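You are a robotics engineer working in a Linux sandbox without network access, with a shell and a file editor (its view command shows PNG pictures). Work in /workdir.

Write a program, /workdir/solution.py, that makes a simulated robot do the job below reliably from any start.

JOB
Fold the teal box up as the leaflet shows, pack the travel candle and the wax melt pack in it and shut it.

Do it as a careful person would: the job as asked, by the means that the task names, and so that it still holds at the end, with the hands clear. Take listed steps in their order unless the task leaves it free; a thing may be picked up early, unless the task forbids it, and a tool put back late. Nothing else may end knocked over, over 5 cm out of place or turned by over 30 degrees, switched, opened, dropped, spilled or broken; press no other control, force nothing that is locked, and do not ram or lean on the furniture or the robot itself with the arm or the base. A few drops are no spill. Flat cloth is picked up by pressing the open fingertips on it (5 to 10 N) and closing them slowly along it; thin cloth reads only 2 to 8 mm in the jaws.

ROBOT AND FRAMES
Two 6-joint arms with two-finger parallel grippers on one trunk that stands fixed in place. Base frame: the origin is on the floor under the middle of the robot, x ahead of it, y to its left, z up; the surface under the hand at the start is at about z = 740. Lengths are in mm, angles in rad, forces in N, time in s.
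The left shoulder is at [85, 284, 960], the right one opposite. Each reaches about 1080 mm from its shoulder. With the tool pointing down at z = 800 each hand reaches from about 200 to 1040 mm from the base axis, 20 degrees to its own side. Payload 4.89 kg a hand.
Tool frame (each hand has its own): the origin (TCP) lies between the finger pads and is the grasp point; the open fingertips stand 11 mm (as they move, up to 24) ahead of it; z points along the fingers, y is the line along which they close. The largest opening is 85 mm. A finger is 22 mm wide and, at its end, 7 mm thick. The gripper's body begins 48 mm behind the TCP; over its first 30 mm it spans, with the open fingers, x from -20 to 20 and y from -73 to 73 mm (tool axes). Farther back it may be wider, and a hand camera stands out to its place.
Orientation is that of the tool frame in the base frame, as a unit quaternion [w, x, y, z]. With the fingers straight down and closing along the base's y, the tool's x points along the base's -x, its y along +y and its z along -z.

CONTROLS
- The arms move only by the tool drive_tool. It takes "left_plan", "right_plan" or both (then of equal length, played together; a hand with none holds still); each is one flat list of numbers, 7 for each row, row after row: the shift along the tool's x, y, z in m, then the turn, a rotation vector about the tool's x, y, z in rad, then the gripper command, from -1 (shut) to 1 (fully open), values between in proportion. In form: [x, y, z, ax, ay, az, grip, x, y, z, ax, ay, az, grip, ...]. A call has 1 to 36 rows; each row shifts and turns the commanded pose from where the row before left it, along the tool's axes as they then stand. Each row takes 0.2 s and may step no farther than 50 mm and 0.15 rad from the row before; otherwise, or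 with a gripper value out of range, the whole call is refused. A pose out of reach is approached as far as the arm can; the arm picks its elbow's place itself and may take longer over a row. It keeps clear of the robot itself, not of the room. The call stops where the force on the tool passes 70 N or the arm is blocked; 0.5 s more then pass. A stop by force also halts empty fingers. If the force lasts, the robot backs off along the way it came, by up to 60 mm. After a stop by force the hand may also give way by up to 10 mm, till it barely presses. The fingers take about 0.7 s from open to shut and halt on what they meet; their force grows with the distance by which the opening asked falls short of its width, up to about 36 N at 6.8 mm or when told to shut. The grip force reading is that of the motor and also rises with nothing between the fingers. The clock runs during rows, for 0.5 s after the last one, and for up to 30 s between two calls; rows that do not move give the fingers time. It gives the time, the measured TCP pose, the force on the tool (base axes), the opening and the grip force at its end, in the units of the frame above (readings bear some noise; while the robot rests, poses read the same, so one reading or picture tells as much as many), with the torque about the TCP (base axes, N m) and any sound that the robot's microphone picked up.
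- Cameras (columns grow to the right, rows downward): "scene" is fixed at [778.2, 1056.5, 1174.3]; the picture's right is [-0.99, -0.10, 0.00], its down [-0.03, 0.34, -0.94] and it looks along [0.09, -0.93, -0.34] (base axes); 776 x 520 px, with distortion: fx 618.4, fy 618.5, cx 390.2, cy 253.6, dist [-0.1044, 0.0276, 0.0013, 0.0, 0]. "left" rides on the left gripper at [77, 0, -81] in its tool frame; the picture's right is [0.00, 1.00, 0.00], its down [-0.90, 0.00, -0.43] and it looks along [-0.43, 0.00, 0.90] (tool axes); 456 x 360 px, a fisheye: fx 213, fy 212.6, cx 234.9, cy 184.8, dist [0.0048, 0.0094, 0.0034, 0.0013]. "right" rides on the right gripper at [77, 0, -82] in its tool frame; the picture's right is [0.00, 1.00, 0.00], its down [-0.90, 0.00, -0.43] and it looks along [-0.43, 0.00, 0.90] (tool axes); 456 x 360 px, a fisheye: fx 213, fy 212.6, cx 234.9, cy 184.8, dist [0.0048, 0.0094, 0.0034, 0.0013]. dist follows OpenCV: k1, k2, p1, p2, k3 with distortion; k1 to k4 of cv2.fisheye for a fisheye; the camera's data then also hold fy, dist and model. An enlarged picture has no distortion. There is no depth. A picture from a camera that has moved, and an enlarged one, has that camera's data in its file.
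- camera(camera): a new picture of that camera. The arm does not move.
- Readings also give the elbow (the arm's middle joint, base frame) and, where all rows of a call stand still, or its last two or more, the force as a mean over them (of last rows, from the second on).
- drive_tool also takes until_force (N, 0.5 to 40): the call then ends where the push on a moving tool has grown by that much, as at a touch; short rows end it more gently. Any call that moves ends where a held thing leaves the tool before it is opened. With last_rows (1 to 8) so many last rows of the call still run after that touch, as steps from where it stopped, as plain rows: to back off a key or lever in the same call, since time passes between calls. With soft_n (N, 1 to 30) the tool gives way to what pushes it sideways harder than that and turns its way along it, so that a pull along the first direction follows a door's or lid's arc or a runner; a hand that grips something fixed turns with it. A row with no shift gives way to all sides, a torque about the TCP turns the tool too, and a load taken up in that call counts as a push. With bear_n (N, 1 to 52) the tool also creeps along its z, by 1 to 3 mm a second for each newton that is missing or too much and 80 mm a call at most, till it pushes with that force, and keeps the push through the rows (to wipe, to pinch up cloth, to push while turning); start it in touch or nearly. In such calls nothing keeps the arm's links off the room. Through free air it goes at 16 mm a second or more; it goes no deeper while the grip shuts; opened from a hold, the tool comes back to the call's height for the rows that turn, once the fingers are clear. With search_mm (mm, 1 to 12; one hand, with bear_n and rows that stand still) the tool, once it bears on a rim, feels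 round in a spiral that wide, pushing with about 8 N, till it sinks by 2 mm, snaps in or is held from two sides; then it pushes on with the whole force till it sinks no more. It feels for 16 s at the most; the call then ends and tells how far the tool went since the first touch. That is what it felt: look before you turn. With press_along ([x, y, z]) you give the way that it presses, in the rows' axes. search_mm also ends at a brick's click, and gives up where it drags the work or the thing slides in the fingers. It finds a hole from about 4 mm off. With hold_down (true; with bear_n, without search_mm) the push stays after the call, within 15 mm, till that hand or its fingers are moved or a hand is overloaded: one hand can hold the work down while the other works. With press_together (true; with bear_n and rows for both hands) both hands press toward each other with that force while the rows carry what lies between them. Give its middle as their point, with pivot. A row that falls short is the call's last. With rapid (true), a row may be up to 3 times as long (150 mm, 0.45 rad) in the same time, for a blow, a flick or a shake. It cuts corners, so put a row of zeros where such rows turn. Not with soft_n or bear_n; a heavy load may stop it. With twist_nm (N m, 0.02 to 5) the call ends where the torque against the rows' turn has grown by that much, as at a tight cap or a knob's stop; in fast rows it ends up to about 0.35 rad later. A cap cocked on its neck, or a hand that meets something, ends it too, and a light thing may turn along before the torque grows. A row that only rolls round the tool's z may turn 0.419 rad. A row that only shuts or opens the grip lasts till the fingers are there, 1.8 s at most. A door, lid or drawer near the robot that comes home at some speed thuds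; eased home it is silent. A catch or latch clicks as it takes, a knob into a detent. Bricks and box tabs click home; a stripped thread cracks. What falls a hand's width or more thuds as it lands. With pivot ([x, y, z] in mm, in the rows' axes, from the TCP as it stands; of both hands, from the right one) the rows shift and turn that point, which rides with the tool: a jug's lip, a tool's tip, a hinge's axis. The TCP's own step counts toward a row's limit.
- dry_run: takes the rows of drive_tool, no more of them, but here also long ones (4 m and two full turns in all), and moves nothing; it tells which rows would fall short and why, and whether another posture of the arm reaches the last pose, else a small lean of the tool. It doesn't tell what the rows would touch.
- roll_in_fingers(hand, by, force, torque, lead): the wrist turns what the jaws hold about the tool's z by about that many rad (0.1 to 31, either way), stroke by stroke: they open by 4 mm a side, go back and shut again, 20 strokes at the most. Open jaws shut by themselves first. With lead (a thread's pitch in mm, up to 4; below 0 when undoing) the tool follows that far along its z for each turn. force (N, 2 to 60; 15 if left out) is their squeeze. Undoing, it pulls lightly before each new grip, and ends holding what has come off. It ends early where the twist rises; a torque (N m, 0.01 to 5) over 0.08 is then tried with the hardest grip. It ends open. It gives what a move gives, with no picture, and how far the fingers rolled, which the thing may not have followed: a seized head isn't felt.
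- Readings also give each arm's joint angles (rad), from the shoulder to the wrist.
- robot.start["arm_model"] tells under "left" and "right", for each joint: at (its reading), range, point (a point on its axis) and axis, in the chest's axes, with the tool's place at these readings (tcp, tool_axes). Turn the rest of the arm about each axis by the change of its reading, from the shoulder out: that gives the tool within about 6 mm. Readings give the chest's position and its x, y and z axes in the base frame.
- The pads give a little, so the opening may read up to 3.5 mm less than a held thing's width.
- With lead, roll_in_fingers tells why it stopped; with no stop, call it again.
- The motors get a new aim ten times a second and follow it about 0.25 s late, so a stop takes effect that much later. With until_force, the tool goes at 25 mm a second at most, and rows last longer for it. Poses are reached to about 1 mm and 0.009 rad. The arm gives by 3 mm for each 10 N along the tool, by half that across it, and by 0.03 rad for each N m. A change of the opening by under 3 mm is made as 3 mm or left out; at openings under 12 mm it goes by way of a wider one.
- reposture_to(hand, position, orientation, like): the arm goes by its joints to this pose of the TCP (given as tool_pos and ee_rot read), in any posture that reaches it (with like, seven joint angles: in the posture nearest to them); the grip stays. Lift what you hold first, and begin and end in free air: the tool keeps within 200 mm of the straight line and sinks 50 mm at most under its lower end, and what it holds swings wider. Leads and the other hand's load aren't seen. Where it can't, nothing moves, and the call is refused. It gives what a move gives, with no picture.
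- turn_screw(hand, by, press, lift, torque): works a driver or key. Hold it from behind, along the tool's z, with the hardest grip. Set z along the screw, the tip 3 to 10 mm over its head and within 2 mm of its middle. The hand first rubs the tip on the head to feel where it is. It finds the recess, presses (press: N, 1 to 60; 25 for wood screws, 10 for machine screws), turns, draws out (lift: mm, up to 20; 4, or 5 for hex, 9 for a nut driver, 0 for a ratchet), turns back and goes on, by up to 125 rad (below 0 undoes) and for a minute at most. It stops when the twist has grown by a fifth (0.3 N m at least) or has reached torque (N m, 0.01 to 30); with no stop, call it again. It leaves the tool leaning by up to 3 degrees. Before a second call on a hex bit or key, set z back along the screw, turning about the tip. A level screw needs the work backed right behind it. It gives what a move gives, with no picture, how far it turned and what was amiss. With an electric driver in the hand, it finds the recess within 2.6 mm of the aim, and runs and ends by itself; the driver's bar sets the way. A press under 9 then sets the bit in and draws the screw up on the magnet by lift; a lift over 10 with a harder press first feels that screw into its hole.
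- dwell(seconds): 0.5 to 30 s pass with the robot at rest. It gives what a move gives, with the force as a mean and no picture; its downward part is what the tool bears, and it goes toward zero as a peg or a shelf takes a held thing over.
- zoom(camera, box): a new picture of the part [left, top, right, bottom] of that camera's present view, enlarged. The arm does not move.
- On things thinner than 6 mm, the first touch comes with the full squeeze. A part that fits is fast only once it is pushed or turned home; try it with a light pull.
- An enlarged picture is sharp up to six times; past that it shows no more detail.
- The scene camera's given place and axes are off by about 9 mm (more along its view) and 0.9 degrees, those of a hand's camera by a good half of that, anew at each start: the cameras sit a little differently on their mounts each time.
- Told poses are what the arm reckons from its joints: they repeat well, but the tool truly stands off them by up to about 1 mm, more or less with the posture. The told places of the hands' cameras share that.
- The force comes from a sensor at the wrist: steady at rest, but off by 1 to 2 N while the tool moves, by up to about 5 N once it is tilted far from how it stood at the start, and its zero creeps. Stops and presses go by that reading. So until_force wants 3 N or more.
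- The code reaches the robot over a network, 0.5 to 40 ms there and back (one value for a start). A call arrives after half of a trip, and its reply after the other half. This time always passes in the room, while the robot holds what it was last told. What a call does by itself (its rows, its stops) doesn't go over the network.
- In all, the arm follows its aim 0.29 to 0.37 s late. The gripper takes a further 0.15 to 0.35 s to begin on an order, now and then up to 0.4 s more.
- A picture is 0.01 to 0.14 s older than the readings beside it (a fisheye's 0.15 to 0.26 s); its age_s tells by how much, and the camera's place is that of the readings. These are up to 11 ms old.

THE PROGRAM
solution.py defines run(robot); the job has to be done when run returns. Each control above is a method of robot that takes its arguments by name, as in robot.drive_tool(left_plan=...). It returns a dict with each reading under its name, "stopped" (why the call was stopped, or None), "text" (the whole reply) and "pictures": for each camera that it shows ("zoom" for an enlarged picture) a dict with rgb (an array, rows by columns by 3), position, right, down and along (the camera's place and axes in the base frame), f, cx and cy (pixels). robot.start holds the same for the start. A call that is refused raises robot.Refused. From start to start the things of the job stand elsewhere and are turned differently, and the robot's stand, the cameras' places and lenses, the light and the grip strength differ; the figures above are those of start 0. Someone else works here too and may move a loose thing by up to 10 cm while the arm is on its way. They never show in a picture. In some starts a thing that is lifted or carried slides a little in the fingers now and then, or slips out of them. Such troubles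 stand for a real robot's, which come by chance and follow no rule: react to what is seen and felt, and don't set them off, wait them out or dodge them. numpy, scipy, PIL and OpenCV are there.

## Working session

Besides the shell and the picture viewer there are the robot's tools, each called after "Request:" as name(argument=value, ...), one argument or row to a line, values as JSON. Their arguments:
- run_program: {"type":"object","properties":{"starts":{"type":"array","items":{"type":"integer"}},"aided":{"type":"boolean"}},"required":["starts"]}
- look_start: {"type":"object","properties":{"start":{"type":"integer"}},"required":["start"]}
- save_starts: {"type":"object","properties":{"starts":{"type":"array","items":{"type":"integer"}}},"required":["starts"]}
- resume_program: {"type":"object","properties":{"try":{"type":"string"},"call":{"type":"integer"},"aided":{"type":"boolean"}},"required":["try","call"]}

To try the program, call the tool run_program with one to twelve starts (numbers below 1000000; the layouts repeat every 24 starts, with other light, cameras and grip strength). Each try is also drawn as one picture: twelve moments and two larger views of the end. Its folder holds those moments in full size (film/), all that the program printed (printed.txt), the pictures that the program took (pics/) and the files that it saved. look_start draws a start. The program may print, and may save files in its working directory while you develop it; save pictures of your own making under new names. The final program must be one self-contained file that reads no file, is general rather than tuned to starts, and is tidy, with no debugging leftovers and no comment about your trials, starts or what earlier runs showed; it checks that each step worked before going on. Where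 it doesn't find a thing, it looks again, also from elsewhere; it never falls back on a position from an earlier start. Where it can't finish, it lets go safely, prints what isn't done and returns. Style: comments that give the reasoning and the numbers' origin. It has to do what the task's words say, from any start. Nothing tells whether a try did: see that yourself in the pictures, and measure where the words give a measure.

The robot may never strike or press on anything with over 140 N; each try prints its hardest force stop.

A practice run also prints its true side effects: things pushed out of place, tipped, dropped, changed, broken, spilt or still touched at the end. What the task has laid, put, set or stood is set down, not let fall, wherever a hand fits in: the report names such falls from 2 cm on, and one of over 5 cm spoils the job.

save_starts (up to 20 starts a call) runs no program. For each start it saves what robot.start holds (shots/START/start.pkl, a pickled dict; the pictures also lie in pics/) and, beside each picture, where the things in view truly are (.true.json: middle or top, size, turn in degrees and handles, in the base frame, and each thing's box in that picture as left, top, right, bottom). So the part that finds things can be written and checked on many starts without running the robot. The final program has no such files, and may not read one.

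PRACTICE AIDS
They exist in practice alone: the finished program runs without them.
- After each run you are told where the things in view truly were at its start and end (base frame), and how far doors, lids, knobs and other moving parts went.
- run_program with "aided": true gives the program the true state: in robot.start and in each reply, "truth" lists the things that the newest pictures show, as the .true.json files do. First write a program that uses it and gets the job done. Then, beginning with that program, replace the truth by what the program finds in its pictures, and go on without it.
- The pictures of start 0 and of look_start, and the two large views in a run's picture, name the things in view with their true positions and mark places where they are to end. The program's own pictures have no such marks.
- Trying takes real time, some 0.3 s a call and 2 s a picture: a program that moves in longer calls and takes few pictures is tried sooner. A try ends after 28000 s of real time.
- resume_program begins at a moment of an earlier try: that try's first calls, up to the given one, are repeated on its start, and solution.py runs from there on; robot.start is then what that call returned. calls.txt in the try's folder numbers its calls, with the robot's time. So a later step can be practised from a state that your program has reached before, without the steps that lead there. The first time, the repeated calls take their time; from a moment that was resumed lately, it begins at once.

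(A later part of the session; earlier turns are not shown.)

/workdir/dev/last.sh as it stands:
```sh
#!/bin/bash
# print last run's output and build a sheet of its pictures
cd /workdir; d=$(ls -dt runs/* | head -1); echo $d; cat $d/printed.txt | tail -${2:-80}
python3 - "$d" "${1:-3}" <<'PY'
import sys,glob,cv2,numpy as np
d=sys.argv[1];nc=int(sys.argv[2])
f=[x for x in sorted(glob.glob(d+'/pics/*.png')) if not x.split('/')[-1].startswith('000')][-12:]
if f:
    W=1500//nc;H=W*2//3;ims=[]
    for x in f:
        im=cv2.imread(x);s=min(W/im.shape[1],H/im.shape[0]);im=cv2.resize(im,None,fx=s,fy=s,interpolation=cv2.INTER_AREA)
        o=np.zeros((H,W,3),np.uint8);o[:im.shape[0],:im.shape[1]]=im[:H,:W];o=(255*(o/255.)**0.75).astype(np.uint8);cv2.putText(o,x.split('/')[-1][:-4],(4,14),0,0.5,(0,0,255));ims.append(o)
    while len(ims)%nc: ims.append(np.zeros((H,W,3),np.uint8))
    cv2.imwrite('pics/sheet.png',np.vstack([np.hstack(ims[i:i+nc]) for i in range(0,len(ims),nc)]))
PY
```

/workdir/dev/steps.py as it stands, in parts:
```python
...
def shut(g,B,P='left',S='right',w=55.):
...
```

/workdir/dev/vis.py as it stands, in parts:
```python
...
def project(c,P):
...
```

Request:
resume_program(
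  try="033_start15",
  call=199,
  aided=true,
)

```text
start 15: the program ran to its end; ended at 572 s after 30 calls; force stops 0; side effects: none; picture: runs/034_start15/film.png
truly, at the start (base frame, mm): teal box middle [735.0, -130.0, 741.0], turned -105.0 degrees; travel candle middle [817.0, 123.0, 754.0], turned 78.0 degrees; teal box inside top [737.0, -131.0, 743.0], turned -105.0 degrees; wax melt pack middle [739.0, -315.0, 751.0], turned -130.0 degrees; teal box right side middle [709.0, -229.0, 741.0], turned to 0.0 degrees (shut 90.0, open 0.0); teal box right front ear middle [625.0, -207.0, 741.0], turned to -0.0 degrees (shut 90.0, open 0.0); teal box right back ear middle [790.0, -250.0, 741.0], turned to 0.0 degrees (shut 90.0, open 0.0); teal box front wall middle [653.0, -109.0, 741.0], turned to -0.0 degrees (shut 90.0, open 0.0); teal box wall top middle [630.0, -103.0, 741.0], turned to -0.0 degrees (shut 90.0, open 0.0); teal box right lid wing middle [873.0, -262.0, 741.0], turned to 0.0 degrees (shut 90.0, open 0.0); teal box inner wall middle [607.0, -97.0, 741.0], turned to 0.0 degrees (shut 90.0, open 0.0); teal box back wall middle [817.0, -152.0, 741.0], turned to -0.0 degrees (shut 90.0, open 0.0); teal box lid middle [894.0, -173.0, 741.0], turned to -0.0 degrees (shut 90.0, open 0.0); teal box left front ear middle [678.0, -10.0, 741.0], turned to -0.0 degrees (shut 90.0, open 0.0); teal box left side middle [761.0, -32.0, 741.0], turned to 0.0 degrees (shut 90.0, open 0.0); teal box left back ear middle [842.0, -54.0, 741.0], turned to 0.0 degrees (shut 90.0, open 0.0)
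truly, at the end (base frame, mm): teal box middle [642.0, -31.0, 741.0], turned 0.0 degrees; travel candle middle [674.0, -27.0, 757.0], turned 78.0 degrees; teal box inside top [642.0, -29.0, 743.0], turned 0.0 degrees; wax melt pack middle [609.0, -26.0, 754.0], turned -180.0 degrees; teal box wall top middle [642.0, -92.0, 783.0], turned to 81.2 degrees (shut 90.0, open 0.0); teal box back wall middle [642.0, 34.0, 762.0], turned to 87.0 degrees (shut 90.0, open 0.0); teal box front wall middle [642.0, -95.0, 762.0], turned to 89.3 degrees (shut 90.0, open 0.0); teal box inner wall middle [642.0, -88.0, 763.0], turned to 97.7 degrees (shut 90.0, open 0.0); teal box lid flap middle [642.0, -84.0, 764.0], turned to 85.4 degrees (shut 90.0, open 0.0); teal box lid middle [642.0, -24.0, 781.0], turned to 94.0 degrees (shut 90.0, open 0.0); teal box right back ear middle [700.0, 30.0, 762.0], turned to 89.3 degrees (shut 90.0, open 0.0); teal box left back ear middle [584.0, 30.0, 762.0], turned to 89.3 degrees (shut 90.0, open 0.0); teal box left front ear middle [587.0, -92.0, 762.0], turned to 89.5 degrees (shut 90.0, open 0.0); teal box right lid wing middle [720.0, -26.0, 766.0], turned to 88.7 degrees (shut 90.0, open 0.0); teal box left lid wing middle [566.0, -26.0, 766.0], turned to 92.8 degrees (shut 90.0, open 0.0); teal box right side middle [724.0, -31.0, 762.0], turned to 90.0 degrees (shut 90.0, open 0.0)
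truly, parts that move: teal box right side turns from 90 (shut) to 0 (open) degrees: 0 at the start, 0 to 90.3 on the way, 90 at the end; teal box right front ear turns from 90 (shut) to 0 (open) degrees: -0 at the start, -0 to 89.5 on the way, 89.5 at the end; teal box right back ear turns from 90 (shut) to 0 (open) degrees: 0 at the start, 0 to 155.5 on the way, 89.3 at the end; teal box front wall turns from 90 (shut) to 0 (open) degrees: -0 at the start, -0 to 89.6 on the way, 89.3 at the end; teal box wall top turns from 90 (shut) to 0 (open) degrees: -0 at the start, -0 to 81.4 on the way, 81.2 at the end; teal box right lid wing turns from 90 (shut) to 0 (open) degrees: 0 at the start, 0 to 88.7 on the way, 88.7 at the end; teal box inner wall turns from 90 (shut) to 0 (open) degrees: 0 at the start, 0 to 100.4 on the way, 97.7 at the end; teal box back wall turns from 90 (shut) to 0 (open) degrees: -0 at the start, -0.1 to 90.7 on the way, 87 at the end
F(0.8,-1.2,4.1)
lid 60 t=480 box=[642, -31, 742],0,0 LB=90 RB=90 BW=91 LID=25 LW=93 RW=89 FL=43 | L(0.2,61.1,65.8)F(1.2,2.2,-1.0) R(-0.4,-75.1,28.1)F(0.6,-1.3,4.5)
lid 45 t=482 box=[642, -31, 741],0,0 LB=90 RB=90 BW=91 LID=41 LW=93 RW=89 FL=43 | L(0.0,48.9,57.7)F(-1.0,1.1,-0.5) R(-0.5,-75.0,28.1)F(0.6,-1.4,4.3)
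lid 30 t=483 box=[643, -31, 741],0,0 LB=90 RB=90 BW=91 LID=57 LW=93 RW=89 FL=43 | L(0.4,43.8,52.9)F(-0.5,2.3,-0.8) R(-0.4,-75.0,28.2)F(1.0,-0.8,4.6)
## call 8 half
at flap t=486 box=[642, -33, 741],0,0 LB=90 RB=90 BW=91 LID=56 LW=93 RW=89 FL=52 | L(0.4,43.0,52.8)F(-0.2,-0.2,-0.5) R(-0.7,-71.4,96.7)F(0.6,0.1,4.1)
tuck 75 t=488 box=[643, -30, 741],0,0 LB=90 RB=90 BW=90 LID=60 LW=93 RW=89 FL=71 | L(0.4,43.0,52.3)F(-0.3,0.8,-2.4) R(-0.5,-65.8,80.9)F(1.3,-1.2,3.8)
tuck 105 t=490 box=[643, -29, 741],0,0 LB=89 RB=89 BW=89 LID=61 LW=93 RW=89 FL=98 | L(0.6,43.9,52.5)F(0.5,2.9,-3.0) R(0.1,-56.4,73.6)F(-0.2,-2.4,4.8)
in 24 t=491 box=[643, -29, 741],0,0 LB=89 RB=89 BW=89 LID=68 LW=93 RW=89 FL=98 | L(-0.0,43.0,50.4)F(0.9,2.5,-1.8) R(-0.2,-58.8,61.1)F(0.2,-1.4,4.6)
in 18 t=493 box=[642, -28, 741],0,0 LB=89 RB=89 BW=88 LID=74 LW=93 RW=89 FL=98 | L(-0.1,42.0,47.9)F(-0.5,3.4,-1.9) R(-0.2,-60.2,49.2)F(1.0,-2.0,4.0)
in 15 t=494 box=[643, -28, 741],0,0 LB=90 RB=90 BW=90 LID=74 LW=93 RW=89 FL=98 | L(0.6,41.3,47.7)F(-0.2,3.9,0.0) R(-0.3,-60.9,46.1)F(-0.1,-2.6,3.1)
in 11 t=495 box=[643, -28, 741],0,0 LB=90 RB=90 BW=90 LID=76 LW=93 RW=89 FL=97 | L(0.6,40.1,47.2)F(-1.7,2.5,2.3) R(-0.2,-62.2,46.0)F(-0.2,-0.5,3.1)
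tucker off t=497 box=[643, -28, 741],0,0 LB=90 RB=90 BW=90 LID=76 LW=93 RW=89 FL=97 | L(0.7,40.3,47.1)F(-1.4,1.8,2.1) R(-0.4,-89.3,52.1)F(0.6,2.0,3.2)
in 5 t=498 box=[642, -29, 741],0,0 LB=90 RB=90 BW=89 LID=84 LW=93 RW=89 FL=94 | L(0.1,39.3,43.6)F(-1.1,1.8,1.8) R(-0.4,-89.2,52.0)F(0.8,1.9,3.4)
in 0 t=499 box=[643, -30, 741],0,0 LB=89 RB=89 BW=88 LID=90 LW=93 RW=89 FL=90 | L(0.5,39.3,40.9)F(-0.9,1.8,2.1) R(-0.4,-89.2,52.0)F(0.7,1.8,2.9)
in -2 t=500 box=[642, -31, 741],0,0 LB=89 RB=89 BW=87 LID=93 LW=93 RW=89 FL=86 | L(-0.1,38.7,39.5)F(0.5,1.5,1.6) R(-0.3,-89.1,52.0)F(0.7,1.9,2.8)
free t=510 box=[642, -31, 741],0,0 LB=89 RB=89 BW=87 LID=94 LW=93 RW=89 FL=85 | L(0.1,99.8,160.3)F(-0.3,-0.4,-1.4) R(-0.3,-149.0,134.0)F(0.8,1.4,3.4)
later t=530 box=[642, -31, 741],0,0 LB=89 RB=89 BW=87 LID=94 LW=93 RW=89 FL=85 |
later t=551 box=[642, -31, 741],0,0 LB=89 RB=89 BW=87 LID=94 LW=93 RW=89 FL=85 |
later t=572 box=[642, -31, 741],0,0 LB=89 RB=89 BW=87 LID=94 LW=93 RW=89 FL=85 |
```

```bash
cd /workdir; dev/last.sh 3 60 | head -9 | cut -c1-210
```

```text
runs/034_start15
ready t=474 box=[643, -30, 741],0,0 LB=88 RB=89 BW=44 LW=93 RW=89 FL=40 | L(-0.0,232.8,57.2)F(-0.5,-0.1,-2.9) R(-0.1,-74.6,28.0)F(0.8,0.6,4.7)
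upright t=477 box=[642, -30, 741],0,0 LB=89 RB=89 BW=86 LID=4 LW=93 RW=89 FL=43 | L(0.1,88.7,70.5)F(0.1,0.9,-2.9) R(-0.4,-74.8,28.0)F(1.0,0.2,4.5)
lid 75 t=479 box=[642, -31, 742],0,0 LB=90 RB=90 BW=91 LID=11 LW=93 RW=89 FL=43 | L(-0.1,74.6,70.2)F(-0.3,1.7,-2.9) R(-0.4,-75.1,28.1)F(0.8,-1.2,4.1)
lid 60 t=480 box=[642, -31, 742],0,0 LB=90 RB=90 BW=91 LID=25 LW=93 RW=89 FL=43 | L(0.2,61.1,65.8)F(1.2,2.2,-1.0) R(-0.4,-75.1,28.1)F(0.6,-1.3,4.5)
lid 45 t=482 box=[642, -31, 741],0,0 LB=90 RB=90 BW=91 LID=41 LW=93 RW=89 FL=43 | L(0.0,48.9,57.7)F(-1.0,1.1,-0.5) R(-0.5,-75.0,28.1)F(0.6,-1.4,4.3)
lid 30 t=483 box=[643, -31, 741],0,0 LB=90 RB=90 BW=91 LID=57 LW=93 RW=89 FL=43 | L(0.4,43.8,52.9)F(-0.5,2.3,-0.8) R(-0.4,-75.0,28.2)F(1.0,-0.8,4.6)
## call 8 half
at flap t=486 box=[642, -33, 741],0,0 LB=90 RB=90 BW=91 LID=56 LW=93 RW=89 FL=52 | L(0.4,43.0,52.8)F(-0.2,-0.2,-0.5) R(-0.7,-71.4,96.7)F(0.6,0.1,4.1)
```

View /workdir/pics/sheet.png

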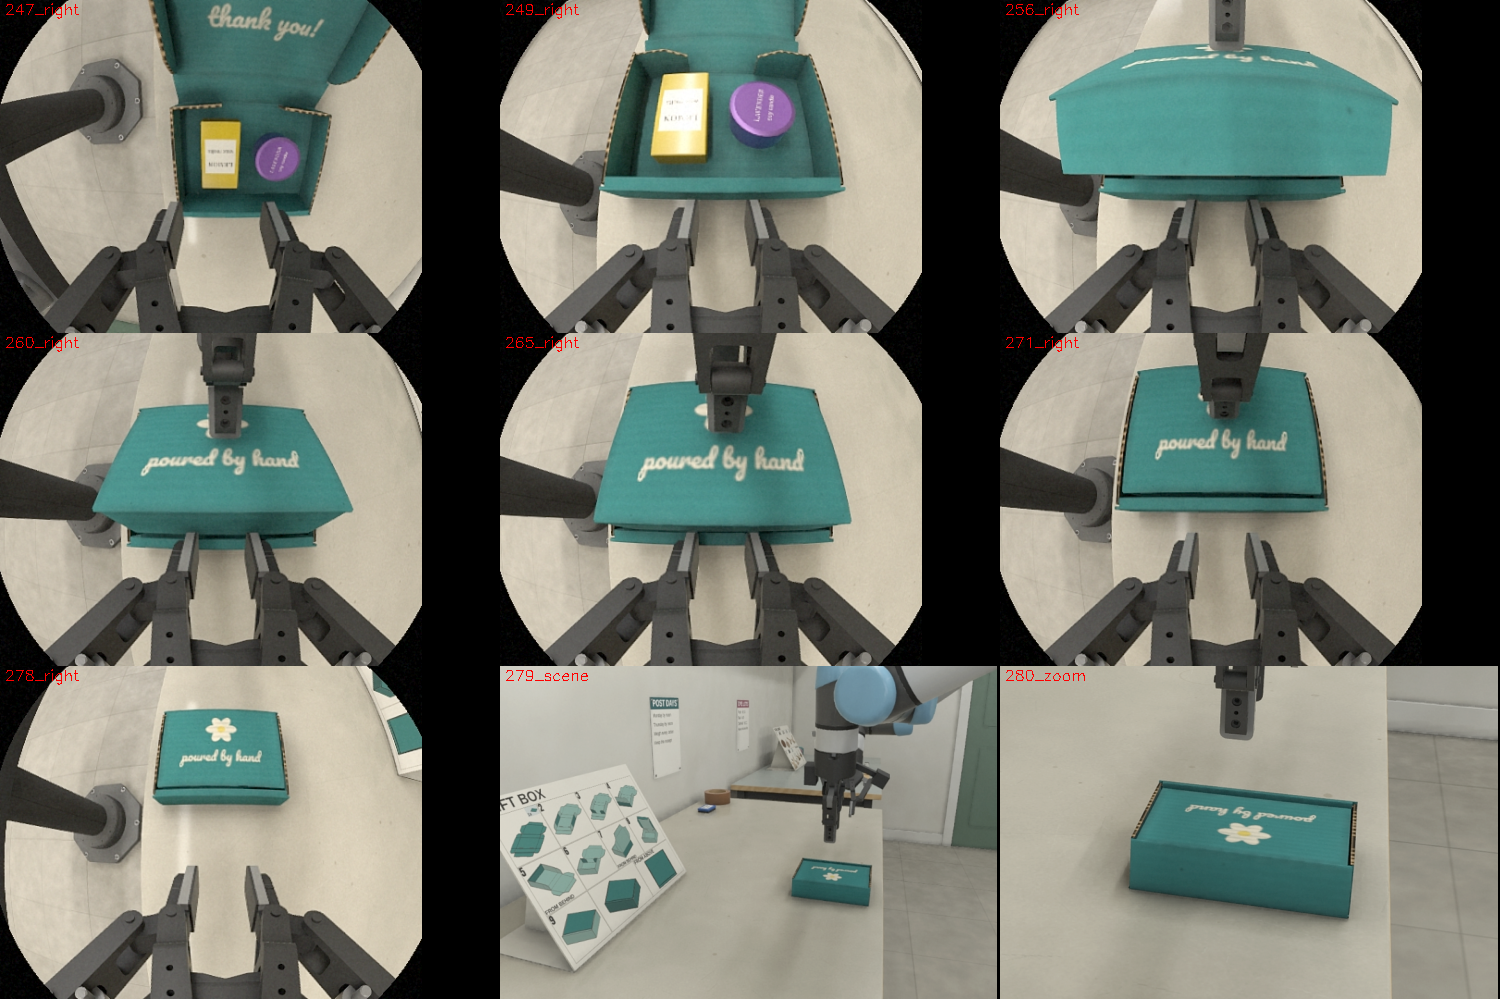

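```bash
cd /workdir; cp dev/steps.py dev/steps_v1.py
cat dev/vis.py; ls shots/3 shots/3/pics; python3 - <<'E'
import json,glob
for n in range(24):
    T={}
    for f in glob.glob(f'/workdir/shots/{n}/pics/*.true.json'):
        d=json.load(open(f)); 
        for t in (d if isinstance(d,list) else d.get('things',d)): T[t['name']]=t
    import pickle; s=pickle.load(open(f'/workdir/shots/{n}/start.pkl','rb'))
    print(n,*[(k[:4],[int(x) for x in T[k]['centre'][:2]],int(T[k]['yaw'])) for k in('teal box','travel candle','wax melt pack') if k in T],[k for k in T if 'teal' not in k and k not in('travel candle','wax melt pack')],[int(x) for x in s['left_tool_pos']],[int(x) for x in s['right_tool_pos']],[int(x) for x in s['pictures']['scene']['position']])
E
```

```text
import numpy as np, cv2, json
def project(c,P):
    P=np.asarray(P,float)-np.array(c['position'])
    x=P@np.array(c['right']);y=P@np.array(c['down']);z=P@np.array(c['along'])
    a=x/z;b=y/z;f=c['f'];fy=c.get('fy',f);m=c.get('model');d=c.get('dist')
    if m=='fisheye':
        r=np.hypot(x,y);t=np.arctan2(r,z);td=t*(1+d[0]*t**2+d[1]*t**4+d[2]*t**6+d[3]*t**8)
        a=x/np.maximum(r,1e-9)*td;b=y/np.maximum(r,1e-9)*td
    elif d is not None:
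        r2=a*a+b*b;k=1+d[0]*r2+d[1]*r2**2+d[4]*r2**3
        a,b=a*k+2*d[2]*a*b+d[3]*(r2+2*a*a),b*k+d[2]*(r2+2*b*b)+2*d[3]*a*b
    return np.stack([f*a+c['cx'],fy*b+c['cy']],-1)
def rect(fn,c0,yaw,xr,yr,s,z=743):
    c=json.load(open(fn[:-4]+'.json'));im=cv2.imread(fn)
    X,Y=np.meshgrid(np.arange(xr[0],xr[1],1/s),np.arange(yr[1],yr[0],-1/s))
    ca,sa=np.cos(yaw),np.sin(yaw)
    P=np.stack([c0[0]+ca*X-sa*Y,c0[1]+sa*X+ca*Y,np.full_like(X,z)],-1)
    uv=project(c,P).astype(np.float32)
    return cv2.remap(im,uv[...,0],uv[...,1],cv2.INTER_CUBIC)
shots/3:
pics
start.pkl

shots/3/pics:
000_left.json
000_left.png
000_left.true.json
000_right.json
000_right.png
000_right.true.json
000_scene.json
000_scene.png
000_scene.true.json
0 ('teal', [783, 195], 68) ('trav', [912, 409], 38) ('wax ', [905, -80], -58) [] [538, 370, 1045] [643, -71, 982] [778, 1056, 1174]
1 ('teal', [758, 51], 20) ('trav', [919, 281], -113) ('wax ', [1036, 7], -150) ['leaflet'] [724, 356, 991] [523, -201, 1038] [179, 762, 1139]
2 ('teal', [777, -17], -107) ('trav', [902, 254], -113) ('wax ', [869, -218], 143) [] [613, 231, 1080] [652, -233, 1028] [293, -634, 1083]
3 ('teal', [671, -78], -24) ('trav', [882, -6], -152) ('wax ', [886, -116], 71) [] [592, 234, 1070] [647, -298, 978] [107, 685, 1092]
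4 ('teal', [694, 57], -86) ('trav', [719, 297], 152) ('wax ', [886, -186], -28) [] [592, 296, 1028] [692, -230, 993] [327, -615, 1210]
5 ('teal', [770, -168], -126) ('trav', [630, 52], -8) ('wax ', [755, -412], -127) [] [558, 44, 1025] [580, -359, 1065] [11, 919, 1117]
6 ('teal', [726, -68], 153) ('trav', [995, -157], -23) ('wax ', [963, -33], -175) [] [546, 124, 1040] [701, -305, 1004] [164, 639, 1203]
7 ('teal', [726, -53], 32) ('trav', [911, 210], -132) ('wax ', [1033, -80], 89) [] [614, 283, 1079] [676, -275, 1023] [118, -534, 1142]
8 ('teal', [676, 20], -153) ('trav', [1004, 14], 24) ('wax ', [667, -294], 96) [] [584, 164, 1044] [512, -227, 1011] [541, 986, 1066]
9 ('teal', [666, -178], 139) ('trav', [949, -58], 122) ('wax ', [957, -256], -150) [] [555, 73, 1082] [494, -335, 1010] [428, 950, 1268]
10 ('teal', [768, 116], 144) ('trav', [713, 342], -48) ('wax ', [955, 26], -57) ['leaflet'] [608, 476, 976] [636, -177, 1034] [581, 1076, 1163]
11 ('teal', [792, -145], -81) ('trav', [691, 135], 86) ('wax ', [919, -314], 99) ['leaflet'] [600, 177, 1013] [662, -364, 1060] [339, -741, 1101]
12 ('teal', [734, -19], -18) ('trav', [760, 417], 16) ('wax ', [990, -10], 146) [] [658, 407, 1037] [645, -205, 993] [165, 855, 1124]
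13 ('teal', [777, 95], 22) ('trav', [1005, 93], 119) ('wax ', [1002, -79], 88) [] [707, 324, 1026] [691, -258, 975] [324, 874, 1206]
14 ('teal', [817, 89], 131) ('trav', [933, 242], 18) ('wax ', [829, -325], 88) [] [681, 386, 997] [519, -209, 1023] [636, 951, 1152]
15 ('teal', [735, -130], -105) ('trav', [817, 123], 78) ('wax ', [739, -315], -130) [] [581, 200, 1073] [651, -331, 995] [569, 832, 1136]
16 ('teal', [830, 32], 60) ('trav', [926, 209], 43) ('wax ', [785, -204], 12) [] [380, 623, 1046] [624, -260, 1072] [359, -746, 1087]
17 ('teal', [759, 154], -127) ('trav', [942, 380], -87) ('wax ', [945, -148], 101) [] [603, 353, 988] [429, -554, 1057] [609, 1028, 1146]
18 ('teal', [713, 0], -154) ('trav', [932, 168], -4) ('wax ', [967, 31], -104) [] [551, 251, 997] [578, -148, 1013] [414, -735, 1143]
19 ('teal', [720, -17], -99) ('trav', [789, 356], 40) ('wax ', [746, -217], -139) [] [563, 221, 1067] [571, -291, 988] [63, -487, 1122]
20 ('teal', [776, -45], -12) ('trav', [940, -46], -27) ('wax ', [950, -335], -42) [] [546, 125, 1071] [563, -299, 1034] [191, 597, 1191]
21 ('teal', [719, -193], -81) ('trav', [808, 87], -140) ('wax ', [910, -343], -166) [] [555, 79, 997] [667, -438, 1077] [13, -978, 1305]
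22 ('teal', [750, -100], -49) ('trav', [614, 104], -86) ('wax ', [712, -354], 98) [] [625, 110, 976] [556, -418, 1064] [862, 990, 1294]
23 ('teal', [716, -115], -83) ('trav', [922, 155], 26) ('wax ', [853, -262], 161) [] [533, 172, 1043] [592, -282, 1078] [309, -706, 1180]
```

```bash
cd /workdir; cat dev/kin.py | head -80; python3 - <<'E'
import pickle
s=pickle.load(open('/workdir/shots/3/start.pkl','rb'))
print(s.keys()); 
for k,v in s['pictures'].items(): print(k,{a:(b if a!='rgb' else b.shape) for a,b in v.items()})
E
```

```text
import sys; sys.path.insert(0,'/workdir/dev')
from lib import *
class Arm:
    def __init__(s,m,chest=V(0,0,960)):
        k=[0,1,3,4,5,6]
        s.at=np.array(m['at'])[k]; s.rng=np.array(m['range'])[k]; s.pt=np.array(m['point'])[k]+chest
        s.ax=np.array([unit(m['axis'][i]) for i in k]); s.tcp=V(*m['tcp'])+chest
        s.R0=Rot.from_matrix(np.array(m['tool_axes']).T).as_matrix()
    def fk(s,q):
        R=np.eye(3);t=np.zeros(3);P=[];A=[]
        for i in range(6):
            P.append(R@s.pt[i]+t);A.append(R@s.ax[i])
            Ri=rv2R(s.ax[i]*(q[i]-s.at[i])); t=R@(s.pt[i]-Ri@s.pt[i])+t; R=R@Ri
        return R@s.tcp+t,R@s.R0,np.array(P),np.array(A)
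    def ik(s,p,R,q=None,it=60):
        q=(s.at if q is None else q).copy()
        for _ in range(it):
            p0,R0,P,A=s.fk(q); e=np.r_[(p-p0)/300,R2rv(R@R0.T)]
            if np.abs(e).max()<5e-4: return q,True
            J=np.vstack([np.cross(A,p0-P).T/300,A.T])
            d=J.T@np.linalg.solve(J@J.T+1e-4*np.eye(6),e); d*=min(1,0.3/np.abs(d).max())
            q=np.clip(q+d,s.rng[:,0],s.rng[:,1])
        return q,False
    def balls(s,q,w=0):
        p,R,P,A=s.fk(q); out=[]
        def cap(a,b,r):
            n=max(2,int(np.linalg.norm(b-a)/(r*.5))+1)
            for t in np.linspace(0,1,n): out.append(np.r_[a+(b-a)*t,r])
        cap(P[2],P[3],45); cap(P[3]+unit(P[3]-P[4])*15,P[4]-unit(P[3]-P[4])*-0,45)
        wc=p-R[:,2]*242; cap(P[4]+unit(P[4]-wc)*20,wc,45); cap(wc-R[:,2]*15,p-R[:,2]*105,43)
        T=lambda *v:p+R@V(*v); tip=reach(w)
        for sg in(1,-1):
            cap(T(0,sg*(w/2+3),tip-8),T(0,sg*(w/2+3),tip-37),9)
            cap(T(0,sg*(w/2+17),tip-50),T(0,sg*48,-72),16)
        cap(T(0,0,-75),T(0,0,-100),32); cap(T(84,0,-94),T(40,0,-120),20); cap(T(-52,0,-95),T(-52,0,-125),22)
        return np.array(out)
def gap(a,b): return (np.linalg.norm(a[:,None,:3]-b[None,:,:3],axis=2)-a[:,None,3]-b[None,:,3]).min()
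_d=pickle.load(open('/workdir/shots/0/start.pkl','rb'))
ARM={h:Arm(_d['arm_model'][h]) for h in('left','right')}
def check(L,Rr,q=None):
    o={};b={}
    for h,t in(('left',L),('right',Rr)):
        qq,ok=ARM[h].ik(t[0],t[1],None if q is None else q[h]); o[h]=qq; b[h]=ARM[h].balls(qq,t[2]); o[h+'ok']=ok
    o['gap']=gap(b['left'],b['right']); o['low']=min((b[h][:,2]-b[h][:,3]).min() for h in b)-740
    return o
dict_keys(['stopped', 'text', 'time', 'left_tool_pos', 'left_ee_rot', 'left_ft_force', 'left_ft_torque', 'left_grip_width', 'left_finger_force', 'left_joint angles', 'left_elbow', 'right_tool_pos', 'right_ee_rot', 'right_ft_force', 'right_ft_torque', 'right_grip_width', 'right_finger_force', 'right_joint angles', 'right_elbow', 'chest position', 'chest axes', 'pictures', 'arm_model'])
scene {'position': array([ 107.5,  685.6, 1092.6]), 'right': array([-0.6814, -0.7319,  0.    ]), 'down': array([-0.1624,  0.1511, -0.9751]), 'along': array([ 0.7137, -0.6644, -0.2218]), 'f': 611.0, 'cx': 390.2, 'cy': 253.6, 'fy': 611.1, 'dist': array([-0.1044,  0.0276,  0.0013,  0.    ,  0.    ]), 'model': 'radial', 'age_s': 0.034, 'rgb': (520, 776, 3)}
right {'position': array([ 570. , -298.4, 1060.7]), 'right': array([ 8.e-04,  1.e+00, -3.e-04]), 'down': array([ 9.020e-01, -6.000e-04,  4.317e-01]), 'along': array([ 4.317e-01, -7.000e-04, -9.020e-01]), 'f': 213.0, 'cx': 234.9, 'cy': 184.8, 'fy': 212.6, 'dist': array([0.0048, 0.0094, 0.0034, 0.0013]), 'model': 'fisheye', 'age_s': 0.163, 'rgb': (360, 456, 3)}
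left {'position': array([ 516.1,  235. , 1151.6]), 'right': array([4.e-04, 1.e+00, 4.e-04]), 'down': array([ 9.020e-01, -6.000e-04,  4.317e-01]), 'along': array([ 4.317e-01,  2.000e-04, -9.020e-01]), 'f': 213.0, 'cx': 234.9, 'cy': 184.8, 'fy': 212.6, 'dist': array([0.0048, 0.0094, 0.0034, 0.0013]), 'model': 'fisheye', 'age_s': 0.169, 'rgb': (360, 456, 3)}
```

```bash
cd /workdir; cat > dev/mosaic.py <<'E'
import sys,pickle; sys.path.insert(0,'dev')
from vis import *
out=[]
for n in range(24):
    s=pickle.load(open(f'shots/{n}/start.pkl','rb'))
    X,Y=np.meshgrid(np.arange(1350,350,-4.),np.arange(750,-750,-4.),indexing='ij'); P=np.stack([X,Y,np.full_like(X,741)],-1)
    best=np.full(X.shape,1e9); im=np.zeros(X.shape+(3,),np.uint8)
    for h in('left','right'):
        c=s['pictures'][h]; uv=project(c,P).astype(np.float32); r=cv2.remap(c['rgb'],uv[...,0],uv[...,1],cv2.INTER_LINEAR)
        d=np.hypot(X-c['position'][0],Y-c['position'][1])+1000*(r.max(-1)<75)
        im[d<best]=r[d<best]; best=np.minimum(best,d)
    im=im[...,::-1].copy()
    for x in range(400,1350,100): cv2.line(im,(0,(1350-x)//4),(8 if x%500 else 20,(1350-x)//4),(0,0,255))
    for y in range(-700,750,100): cv2.line(im,((750-y)//4,249),((750-y)//4,241 if y else 230),(0,0,255))
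    cv2.putText(im,str(n),(25,16),0,.6,(0,0,255),2); out.append(im)
cv2.imwrite('pics/mosaic.png',np.vstack([np.hstack(out[i:i+4]) for i in range(0,24,4)]))
E
python3 dev/mosaic.py
```

```text
(no output)
```

View /workdir/pics/mosaic.png

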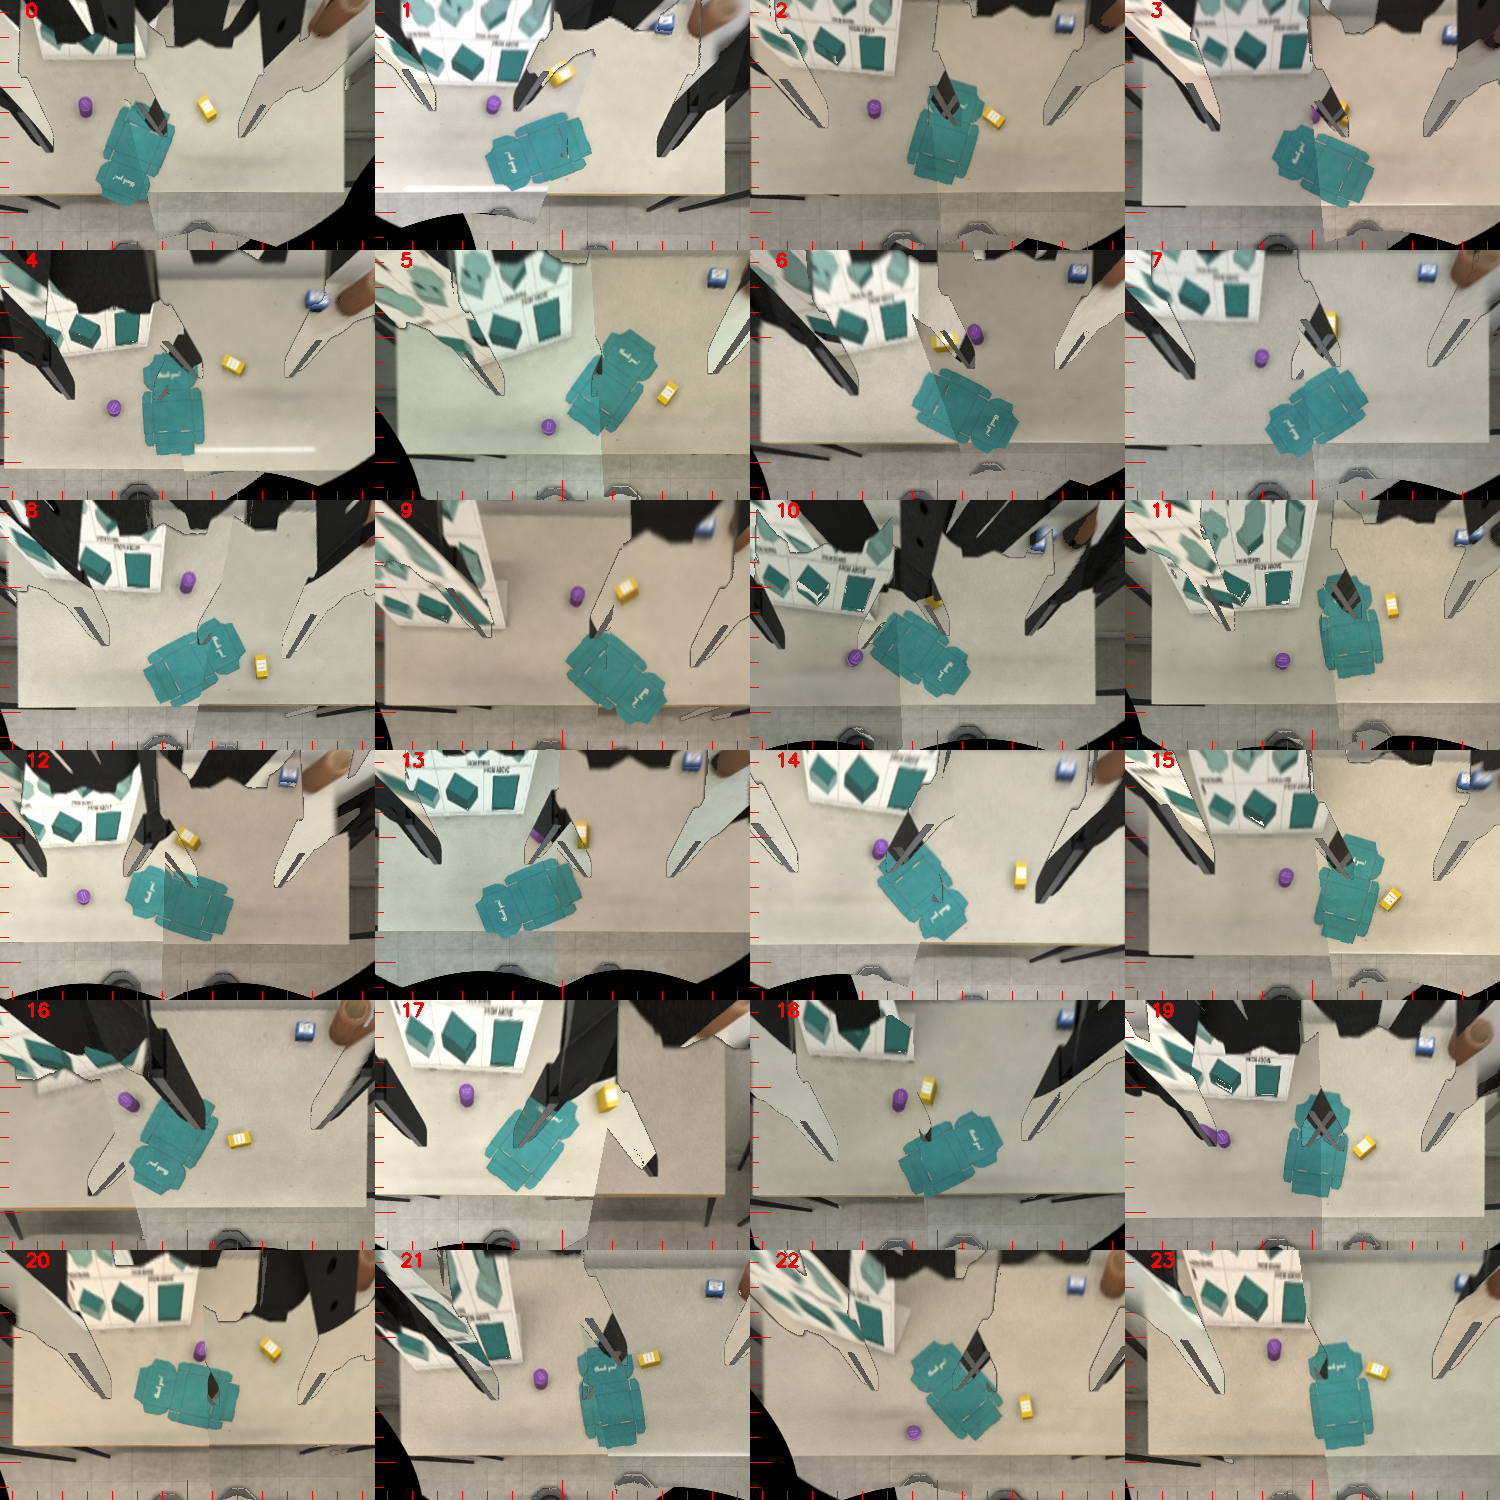

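```bash
cd /workdir; cat > dev/edge0.py <<'E'
import sys,pickle,json,glob; sys.path.insert(0,'dev')
from vis import *
E={}
for n in range(24):
    s=pickle.load(open(f'shots/{n}/start.pkl','rb'))
    xs=np.arange(400,720,1.); X,Y=np.meshgrid(xs,np.arange(-500,500,4.),indexing='ij'); P=np.stack([X,Y,np.full_like(X,740)],-1); S=[]
    for h in('left','right'):
        c=s['pictures'][h]; uv=project(c,P).astype(np.float32); r=cv2.remap(c['rgb'].astype(np.float32),uv[...,0],uv[...,1],cv2.INTER_LINEAR)
        L=np.log(r+5); ok=(r.min(-1)>70)&(r[...,0]>0.85*r[...,1])
        k=5; d=L[2*k:]-L[:-2*k]; o=ok[2*k:]&ok[:-2*k]
        d[~o]=np.nan; m=np.nan_to_num(np.nanmedian(d,1)); S.append(m)
    sc=[cv2.GaussianBlur((abs(m.mean(1))+3*(m[:,0]-m[:,2]))[:,None],(0,0),2)[:,0] for m in S]
    t=np.minimum(*sc); i=t.argmax(); t2=t.copy(); t2[max(0,i-15):i+15]=0
    z=[t['centre'][2] for f in glob.glob(f'shots/{n}/pics/*.true.json') for t in json.load(open(f)) if t['name']=='teal box'] 
    print(n,xs[i+5],[xs[q.argmax()+5] for q in sc],round(t.max(),3),round(t2.max(),3),np.round(S[0][i],2),z[:1],s['arm_model']['left']['point'][0]); E[n]=xs[i+5]
print(E); print(s['arm_model']['left']['range'])
E
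python3 -W ignore dev/edge0.py
```

```text
Traceback (most recent call last):
  File "/workdir/dev/edge0.py", line 14, in <module>
    z=[t['centre'][2] for f in glob.glob(f'shots/{n}/pics/*.true.json') for t in json.load(open(f)) if t['name']=='teal box']
                                                                                                       ~^^^^^^^^
TypeError: string indices must be integers, not 'str'
```

```bash
cd /workdir; head -c 700 shots/3/pics/000_left.true.json | tr -d ' \n'; echo; sed -i "s/for t in json.load(open(f)) if/for t in json.load(open(f))['things'] if/" dev/edge0.py; python3 -W ignore dev/edge0.py
```

```text
{"time_s":0.0,"things":[{"name":"tealbox","centre":[671.0,-78.0,741.0],"size":[163.0,128.0,3.0],"yaw":-24.0,"tilt":0,"foot_top_z":[740.0,743.0],"box":[75,123,128,207]},{"name":"travelcandle","centre":[882.0,-6.0,754.0],"size":[53.0,53.0,28.0],"yaw":-152.0,"tilt":0,"foot_top_z":[740.0,768.0],"box":[142,235,150,255]},{"name":"tealboxinside","top":[672.0,-77.0,743.0],"size":[136.0,91.0],"yaw":-24.0},{"name":"waxmeltpack","centre":[886.0,-116.0,751.0],"size":[42.0,80.0,22.0],"yaw":71.0,"tilt":0,"foot_top_z":[740.0,762.0],"box":[97,227,117,254]},{"name":"tealboxinnerwall","centre":[618.0,-199.0,741.0],"
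0 577.0 [np.float64(572.0), np.float64(579.0)] 0.32 0.038 [0.43 0.4  0.41] [741.0] [60.0, 420.0, 0.0]
1 575.0 [np.float64(447.0), np.float64(569.0)] 0.091 0.041 [ 0.01 -0.   -0.01] [741.0] [60.0, 420.0, 0.0]
2 577.0 [np.float64(574.0), np.float64(579.0)] 0.279 0.014 [0.26 0.24 0.23] [741.0] [60.0, 420.0, 0.0]
3 528.0 [np.float64(526.0), np.float64(528.0)] 0.335 0.045 [0.28 0.27 0.25] [741.0] [60.0, 420.0, 0.0]
4 471.0 [np.float64(474.0), np.float64(467.0)] 0.248 0.029 [0.18 0.16 0.14] [741.0] [60.0, 420.0, 0.0]
5 530.0 [np.float64(529.0), np.float64(531.0)] 0.385 0.027 [0.21 0.17 0.1 ] [741.0] [60.0, 420.0, 0.0]
6 579.0 [np.float64(574.0), np.float64(580.0)] 0.285 0.057 [0.46 0.47 0.47] [741.0] [60.0, 420.0, 0.0]
7 576.0 [np.float64(572.0), np.float64(579.0)] 0.265 0.016 [0.29 0.29 0.3 ] [741.0] [60.0, 420.0, 0.0]
8 524.0 [np.float64(524.0), np.float64(529.0)] 0.317 0.019 [0.21 0.19 0.14] [741.0] [60.0, 420.0, 0.0]
9 525.0 [np.float64(527.0), np.float64(520.0)] 0.37 0.046 [ 0.11  0.06 -0.03] [741.0] [60.0, 420.0, 0.0]
10 529.0 [np.float64(526.0), np.float64(532.0)] 0.267 0.024 [0.29 0.28 0.28] [741.0] [60.0, 420.0, 0.0]
11 536.0 [np.float64(532.0), np.float64(539.0)] 0.251 0.024 [0.28 0.27 0.28] [741.0] [60.0, 420.0, 0.0]
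12 578.0 [np.float64(585.0), np.float64(572.0)] 0.101 0.037 [ 0.   -0.01 -0.03] [741.0] [60.0, 420.0, 0.0]
13 624.0 [np.float64(625.0), np.float64(623.0)] 0.313 0.051 [0.25 0.23 0.2 ] [741.0] [60.0, 420.0, 0.0]
14 574.0 [np.float64(574.0), np.float64(571.0)] 0.328 0.063 [0.27 0.26 0.24] [741.0] [60.0, 420.0, 0.0]
15 531.0 [np.float64(526.0), np.float64(535.0)] 0.192 0.03 [0.24 0.25 0.26] [741.0] [60.0, 420.0, 0.0]
16 517.0 [np.float64(510.0), np.float64(521.0)] 0.228 0.029 [0.2 0.2 0.2] [741.0] [60.0, 420.0, 0.0]
17 566.0 [np.float64(566.0), np.float64(563.0)] 0.548 0.071 [ 0.12  0.04 -0.1 ] [741.0] [60.0, 420.0, 0.0]
18 567.0 [np.float64(564.0), np.float64(571.0)] 0.484 0.048 [0.4  0.35 0.28] [741.0] [60.0, 420.0, 0.0]
19 481.0 [np.float64(483.0), np.float64(480.0)] 0.288 0.03 [0.23 0.21 0.18] [741.0] [60.0, 420.0, 0.0]
20 567.0 [np.float64(564.0), np.float64(568.0)] 0.733 0.136 [0.51 0.46 0.39] [741.0] [60.0, 420.0, 0.0]
21 525.0 [np.float64(528.0), np.float64(525.0)] 0.339 0.046 [ 0.05 -0.   -0.1 ] [741.0] [60.0, 420.0, 0.0]
22 530.0 [np.float64(530.0), np.float64(527.0)] 0.309 0.033 [0.24 0.23 0.2 ] [741.0] [60.0, 420.0, 0.0]
23 524.0 [np.float64(529.0), np.float64(524.0)] 0.318 0.021 [-0.06 -0.12 -0.21] [741.0] [60.0, 420.0, 0.0]
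{0: np.float64(577.0), 1: np.float64(575.0), 2: np.float64(577.0), 3: np.float64(528.0), 4: np.float64(471.0), 5: np.float64(530.0), 6: np.float64(579.0), 7: np.float64(576.0), 8: np.float64(524.0), 9: np.float64(525.0), 10: np.float64(529.0), 11: np.float64(536.0), 12: np.float64(578.0), 13: np.float64(624.0), 14: np.float64(574.0), 15: np.float64(531.0), 16: np.float64(517.0), 17: np.float64(566.0), 18: np.float64(567.0), 19: np.float64(481.0), 20: np.float64(567.0), 21: np.float64(525.0), 22: np.float64(530.0), 23: np.float64(524.0)}
[[-2.96706, 2.96706], [-1.65806, 1.95477], [0.0, 0.0], [0.03491, 2.86234], [-1.15192, 4.76475], [-2.96706, 2.96706], [-3.05433, 3.05433]]
```

```bash
cd /workdir; for r in 019 025; do sed -n '/^def run/,$p' runs/${r}_start15/solution.py; done; cut -c1-170 runs/025_start15/printed.txt | head -40
```

```text
def run(robot):
    g=Rig(robot); G=Frame(533,0,-90)
    for i in range(2):
        B=boxframe(g.last); steer(g,B,G,(-102,85),(102,85))
    B=boxframe(g.last); mark(g,'placed')
    for s in(1,-1):
        away(g,B,s); hold(g,B,-s,-s*10,25); side(g,B,s); away(g,B,s)
        ear(g,B,s,-1); snap(g,B.pt([0,0,30])); look(g,HAND[-s]); away(g,B,s); away(g,B,-s); B=boxframe(g.last); mark(g,'side')
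def run(robot):
    g=Rig(robot); B=boxframe(g.last)
    for s in(1,-1):
        away(g,B,s); hold(g,B,-s,-s*10,25); side(g,B,s); away(g,B,s)
        ear(g,B,s,-1,128); look(g,HAND[-s]); away(g,B,s); away(g,B,-s); B=boxframe(g.last); mark(g,'side')
    h='right'
    hold(g,B,-1,-5,12,30,28,28); front(g,B); mark(g,'front'); B=boxframe(g.last);R=std(1,35,-15)
    def P(a,fw=88): return B.tip(bearing('IW',{'FW':fw,'WT':a/2,'IW':a/2},(35,-143),R),R)
    go(g,h,off(B,g.cmd[h],[0,-15,0]),off(B,P(0),[0,-20,0]),P(0),step=15); rep(g,'up',B,[h])
    for a in range(20,181,20):
        R=std(1,35,np.interp(a,[30,150],[-15,10]))
        go(g,h,P(a-10),P(a),step=8); rep(g,f'roll {a}',B,[h])
        if a in(60,120,180): look(g,'left')
    g.wait(3); rep(g,'held',B,[h])
    go(g,h,off(B,g.cmd[h],[0,20,0]),off(B,g.cmd[h],[0,20,70])); rep(g,'free',B,[h]); look(g,'left')
side 135 t=50 box=[536, 0, 741],-90,0 RS=134 | R(59.8,4.9,26.6)F(-1.0,-0.2,7.4)
side 148 t=51 box=[536, 0, 741],-90,0 RS=137 RF=-5 RB=-5 | R(58.2,5.0,25.4)F(3.9,-0.3,13.1)
side 160 t=53 box=[536, 0, 741],-90,0 RS=142 RF=-16 RB=-16 | R(56.5,5.2,23.5)F(7.2,-3.1,18.2)
side 172 t=54 box=[536, 0, 741],-90,0 RS=148 RF=-31 RB=-31 | R(54.7,5.4,21.6)F(11.3,-4.5,25.1)
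held t=60 box=[537, 0, 741],-90,0 RS=158 RF=-70 RB=-70 | R(52.4,5.9,18.6)F(6.4,-1.5,17.5)
side free t=64 box=[537, 0, 741],-90,0 RS=93 RF=-38 RB=-38 | R(110.2,-32.2,65.4)F(-2.0,0.4,4.8)
ear 128 t=74 box=[537, 0, 741],-90,0 RS=92 RF=116 RB=-38 FW=-1 | R(39.5,-53.3,18.4)F(-0.8,-0.3,2.7)
held t=77 box=[537, 0, 741],-90,0 RS=92 RF=116 RB=-38 FW=-1 | R(39.6,-53.3,18.3)F(-0.8,-0.2,2.6)
ear free t=81 box=[537, 0, 741],-90,0 RS=88 RF=65 RB=-38 FW=-1 | R(59.2,-92.6,69.4)F(-1.2,-0.6,2.0)
## call 20 side
side 135 t=100 box=[538, 0, 741],-90,0 LS=133 RS=88 RF=65 RB=-38 FW=-1 | L(-60.0,5.5,26.3)F(-0.9,-1.1,0.6)
side 148 t=102 box=[538, 0, 741],-90,0 LS=137 RS=88 LF=-4 RF=65 LB=-4 RB=-38 FW=-1 | L(-58.4,5.6,25.0)F(-5.8,-0.9,5.7)
side 160 t=103 box=[538, 0, 741],-90,0 LS=142 RS=88 LF=-16 RF=65 LB=-16 RB=-38 FW=-1 | L(-56.9,5.7,23.5)F(-9.0,-3.6,11.9)
side 172 t=105 box=[538, 0, 741],-90,0 LS=148 RS=88 LF=-30 RF=65 LB=-30 RB=-38 FW=-1 | L(-55.2,5.8,21.6)F(-11.9,-3.8,18.9)
held t=110 box=[538, -1, 741],-90,0 LS=158 RS=88 LF=-70 RF=65 LB=-70 RB=-38 FW=-1 | L(-53.0,6.0,18.5)F(-7.0,-2.2,11.6)
side free t=114 box=[538, 0, 741],-90,0 LS=92 RS=88 LF=-37 RF=65 LB=-37 RB=-38 FW=-1 | L(-111.1,-32.2,64.8)F(0.7,-0.4,-3.2)
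ear 128 t=125 box=[539, 0, 741],-90,0 LS=92 RS=88 LF=116 RF=65 LB=-37 RB=-38 FW=-1 | L(-39.9,-53.8,18.5)F(-0.0,-0.8,-0.7)
held t=129 box=[539, 0, 741],-90,0 LS=91 RS=88 LF=116 RF=65 LB=-37 RB=-38 FW=-1 | L(-39.9,-53.8,18.5)F(-0.1,-0.8,-0.8)
ear free t=132 box=[539, 0, 741],-90,0 LS=88 RS=88 LF=66 RF=65 LB=-37 RB=-38 FW=-1 | L(-59.7,-94.1,69.5)F(0.2,-0.0,-1.1)
## call 40 side
front 30 t=146 box=[539, 0, 741],-90,0 LS=86 RS=86 LF=66 RF=66 LB=-37 RB=-38 FW=16 | R(77.0,-104.4,-8.1)F(1.9,3.3,-1.0)
front 60 t=148 box=[540, 1, 741],-91,0 LS=81 RS=80 LF=82 RF=82 LB=-38 RB=-37 FW=58 | R(70.2,-96.0,19.3)F(-1.1,-1.8,1.0)
front 92 t=150 box=[541, 1, 741],-91,0 LS=81 RS=80 LF=90 RF=90 LB=-37 RB=-37 FW=91 | R(70.4,-75.6,32.8)F(0.5,-4.1,0.7)
held t=154 box=[541, 1, 741],-91,0 LS=81 RS=80 LF=90 RF=90 LB=-37 RB=-37 FW=91 | R(70.2,-74.6,33.2)F(0.2,-3.4,1.3)
## call 48 front
up t=157 box=[541, 1, 741],-91,0 LS=81 RS=80 LF=88 RF=88 LB=-37 RB=-37 FW=84 WT=4 IW=3 | R(35.3,-79.8,79.4)F(-1.4,-1.0,3.8)
roll 20 t=158 box=[541, 1, 741],-91,0 LS=81 RS=80 LF=91 RF=91 LB=-37 RB=-37 FW=91 WT=7 IW=6 | R(34.9,-64.6,81.1)F(-2.1,-1.3,2.3)
roll 40 t=159 box=[541, 1, 741],-91,0 LS=81 RS=80 LF=100 RF=99 LB=-37 RB=-37 FW=92 WT=16 IW=12 | R(35.0,-52.4,79.1)F(-1.9,-2.5,4.6)
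roll 60 t=160 box=[541, 1, 741],-91,0 LS=81 RS=80 LF=102 RF=102 LB=-37 RB=-37 FW=92 WT=34 IW=12 | R(35.2,-41.6,73.1)F(-2.4,-3.9,4.7)
roll 80 t=161 box=[541, 1, 741],-91,0 LS=81 RS=80 LF=102 RF=102 LB=-37 RB=-37 FW=92 WT=53 IW=12 | R(34.9,-33.0,63.8)F(-1.6,-2.4,6.2)
roll 100 t=162 box=[541, 1, 741],-91,0 LS=81 RS=81 LF=101 RF=101 LB=-37 RB=-37 FW=92 WT=49 IW=40 | R(35.0,-27.8,53.8)F(-2.4,-3.1,10.0)
roll 120 t=164 box=[541, 1, 741],-91,0 LS=81 RS=81 LF=96 RF=96 LB=-37 RB=-37 FW=91 WT=35 IW=74 | R(35.1,-26.4,44.0)F(-1.7,-1.3,14.8)
roll 140 t=165 box=[541, 1, 741],-91,0 LS=83 RS=83 LF=94 RF=94 LB=-37 RB=-37 FW=91 WT=40 IW=88 | R(35.2,-28.2,33.6)F(-1.3,2.1,15.7)
roll 160 t=166 box=[541, 1, 741],-91,0 LS=84 RS=84 LF=91 RF=91 LB=-37 RB=-37 FW=90 WT=41 IW=99 | R(35.2,-32.6,27.7)F(-1.8,7.0,23.2)
roll 180 t=167 box=[541, 1, 741],-91,0 LS=85 RS=85 LF=89 RF=89 LB=-37 RB=-37 FW=88 WT=46 IW=104 | R(35.5,-30.7,16.7)F(-1.1,4.2,12.4)
held t=170 box=[541, 1, 741],-91,0 LS=86 RS=86 LF=89 RF=89 LB=-37 RB=-37 FW=89 WT=49 IW=105 | R(35.4,-32.2,14.6)F(-0.7,2.5,8.2)
free t=172 box=[541, 1, 741],-91,0 LS=86 RS=86 LF=84 RF=84 LB=-37 RB=-37 FW=52 WT=24 IW=59 | R(35.5,-14.1,82.2)F(-1.5,1.1,4.2)
```

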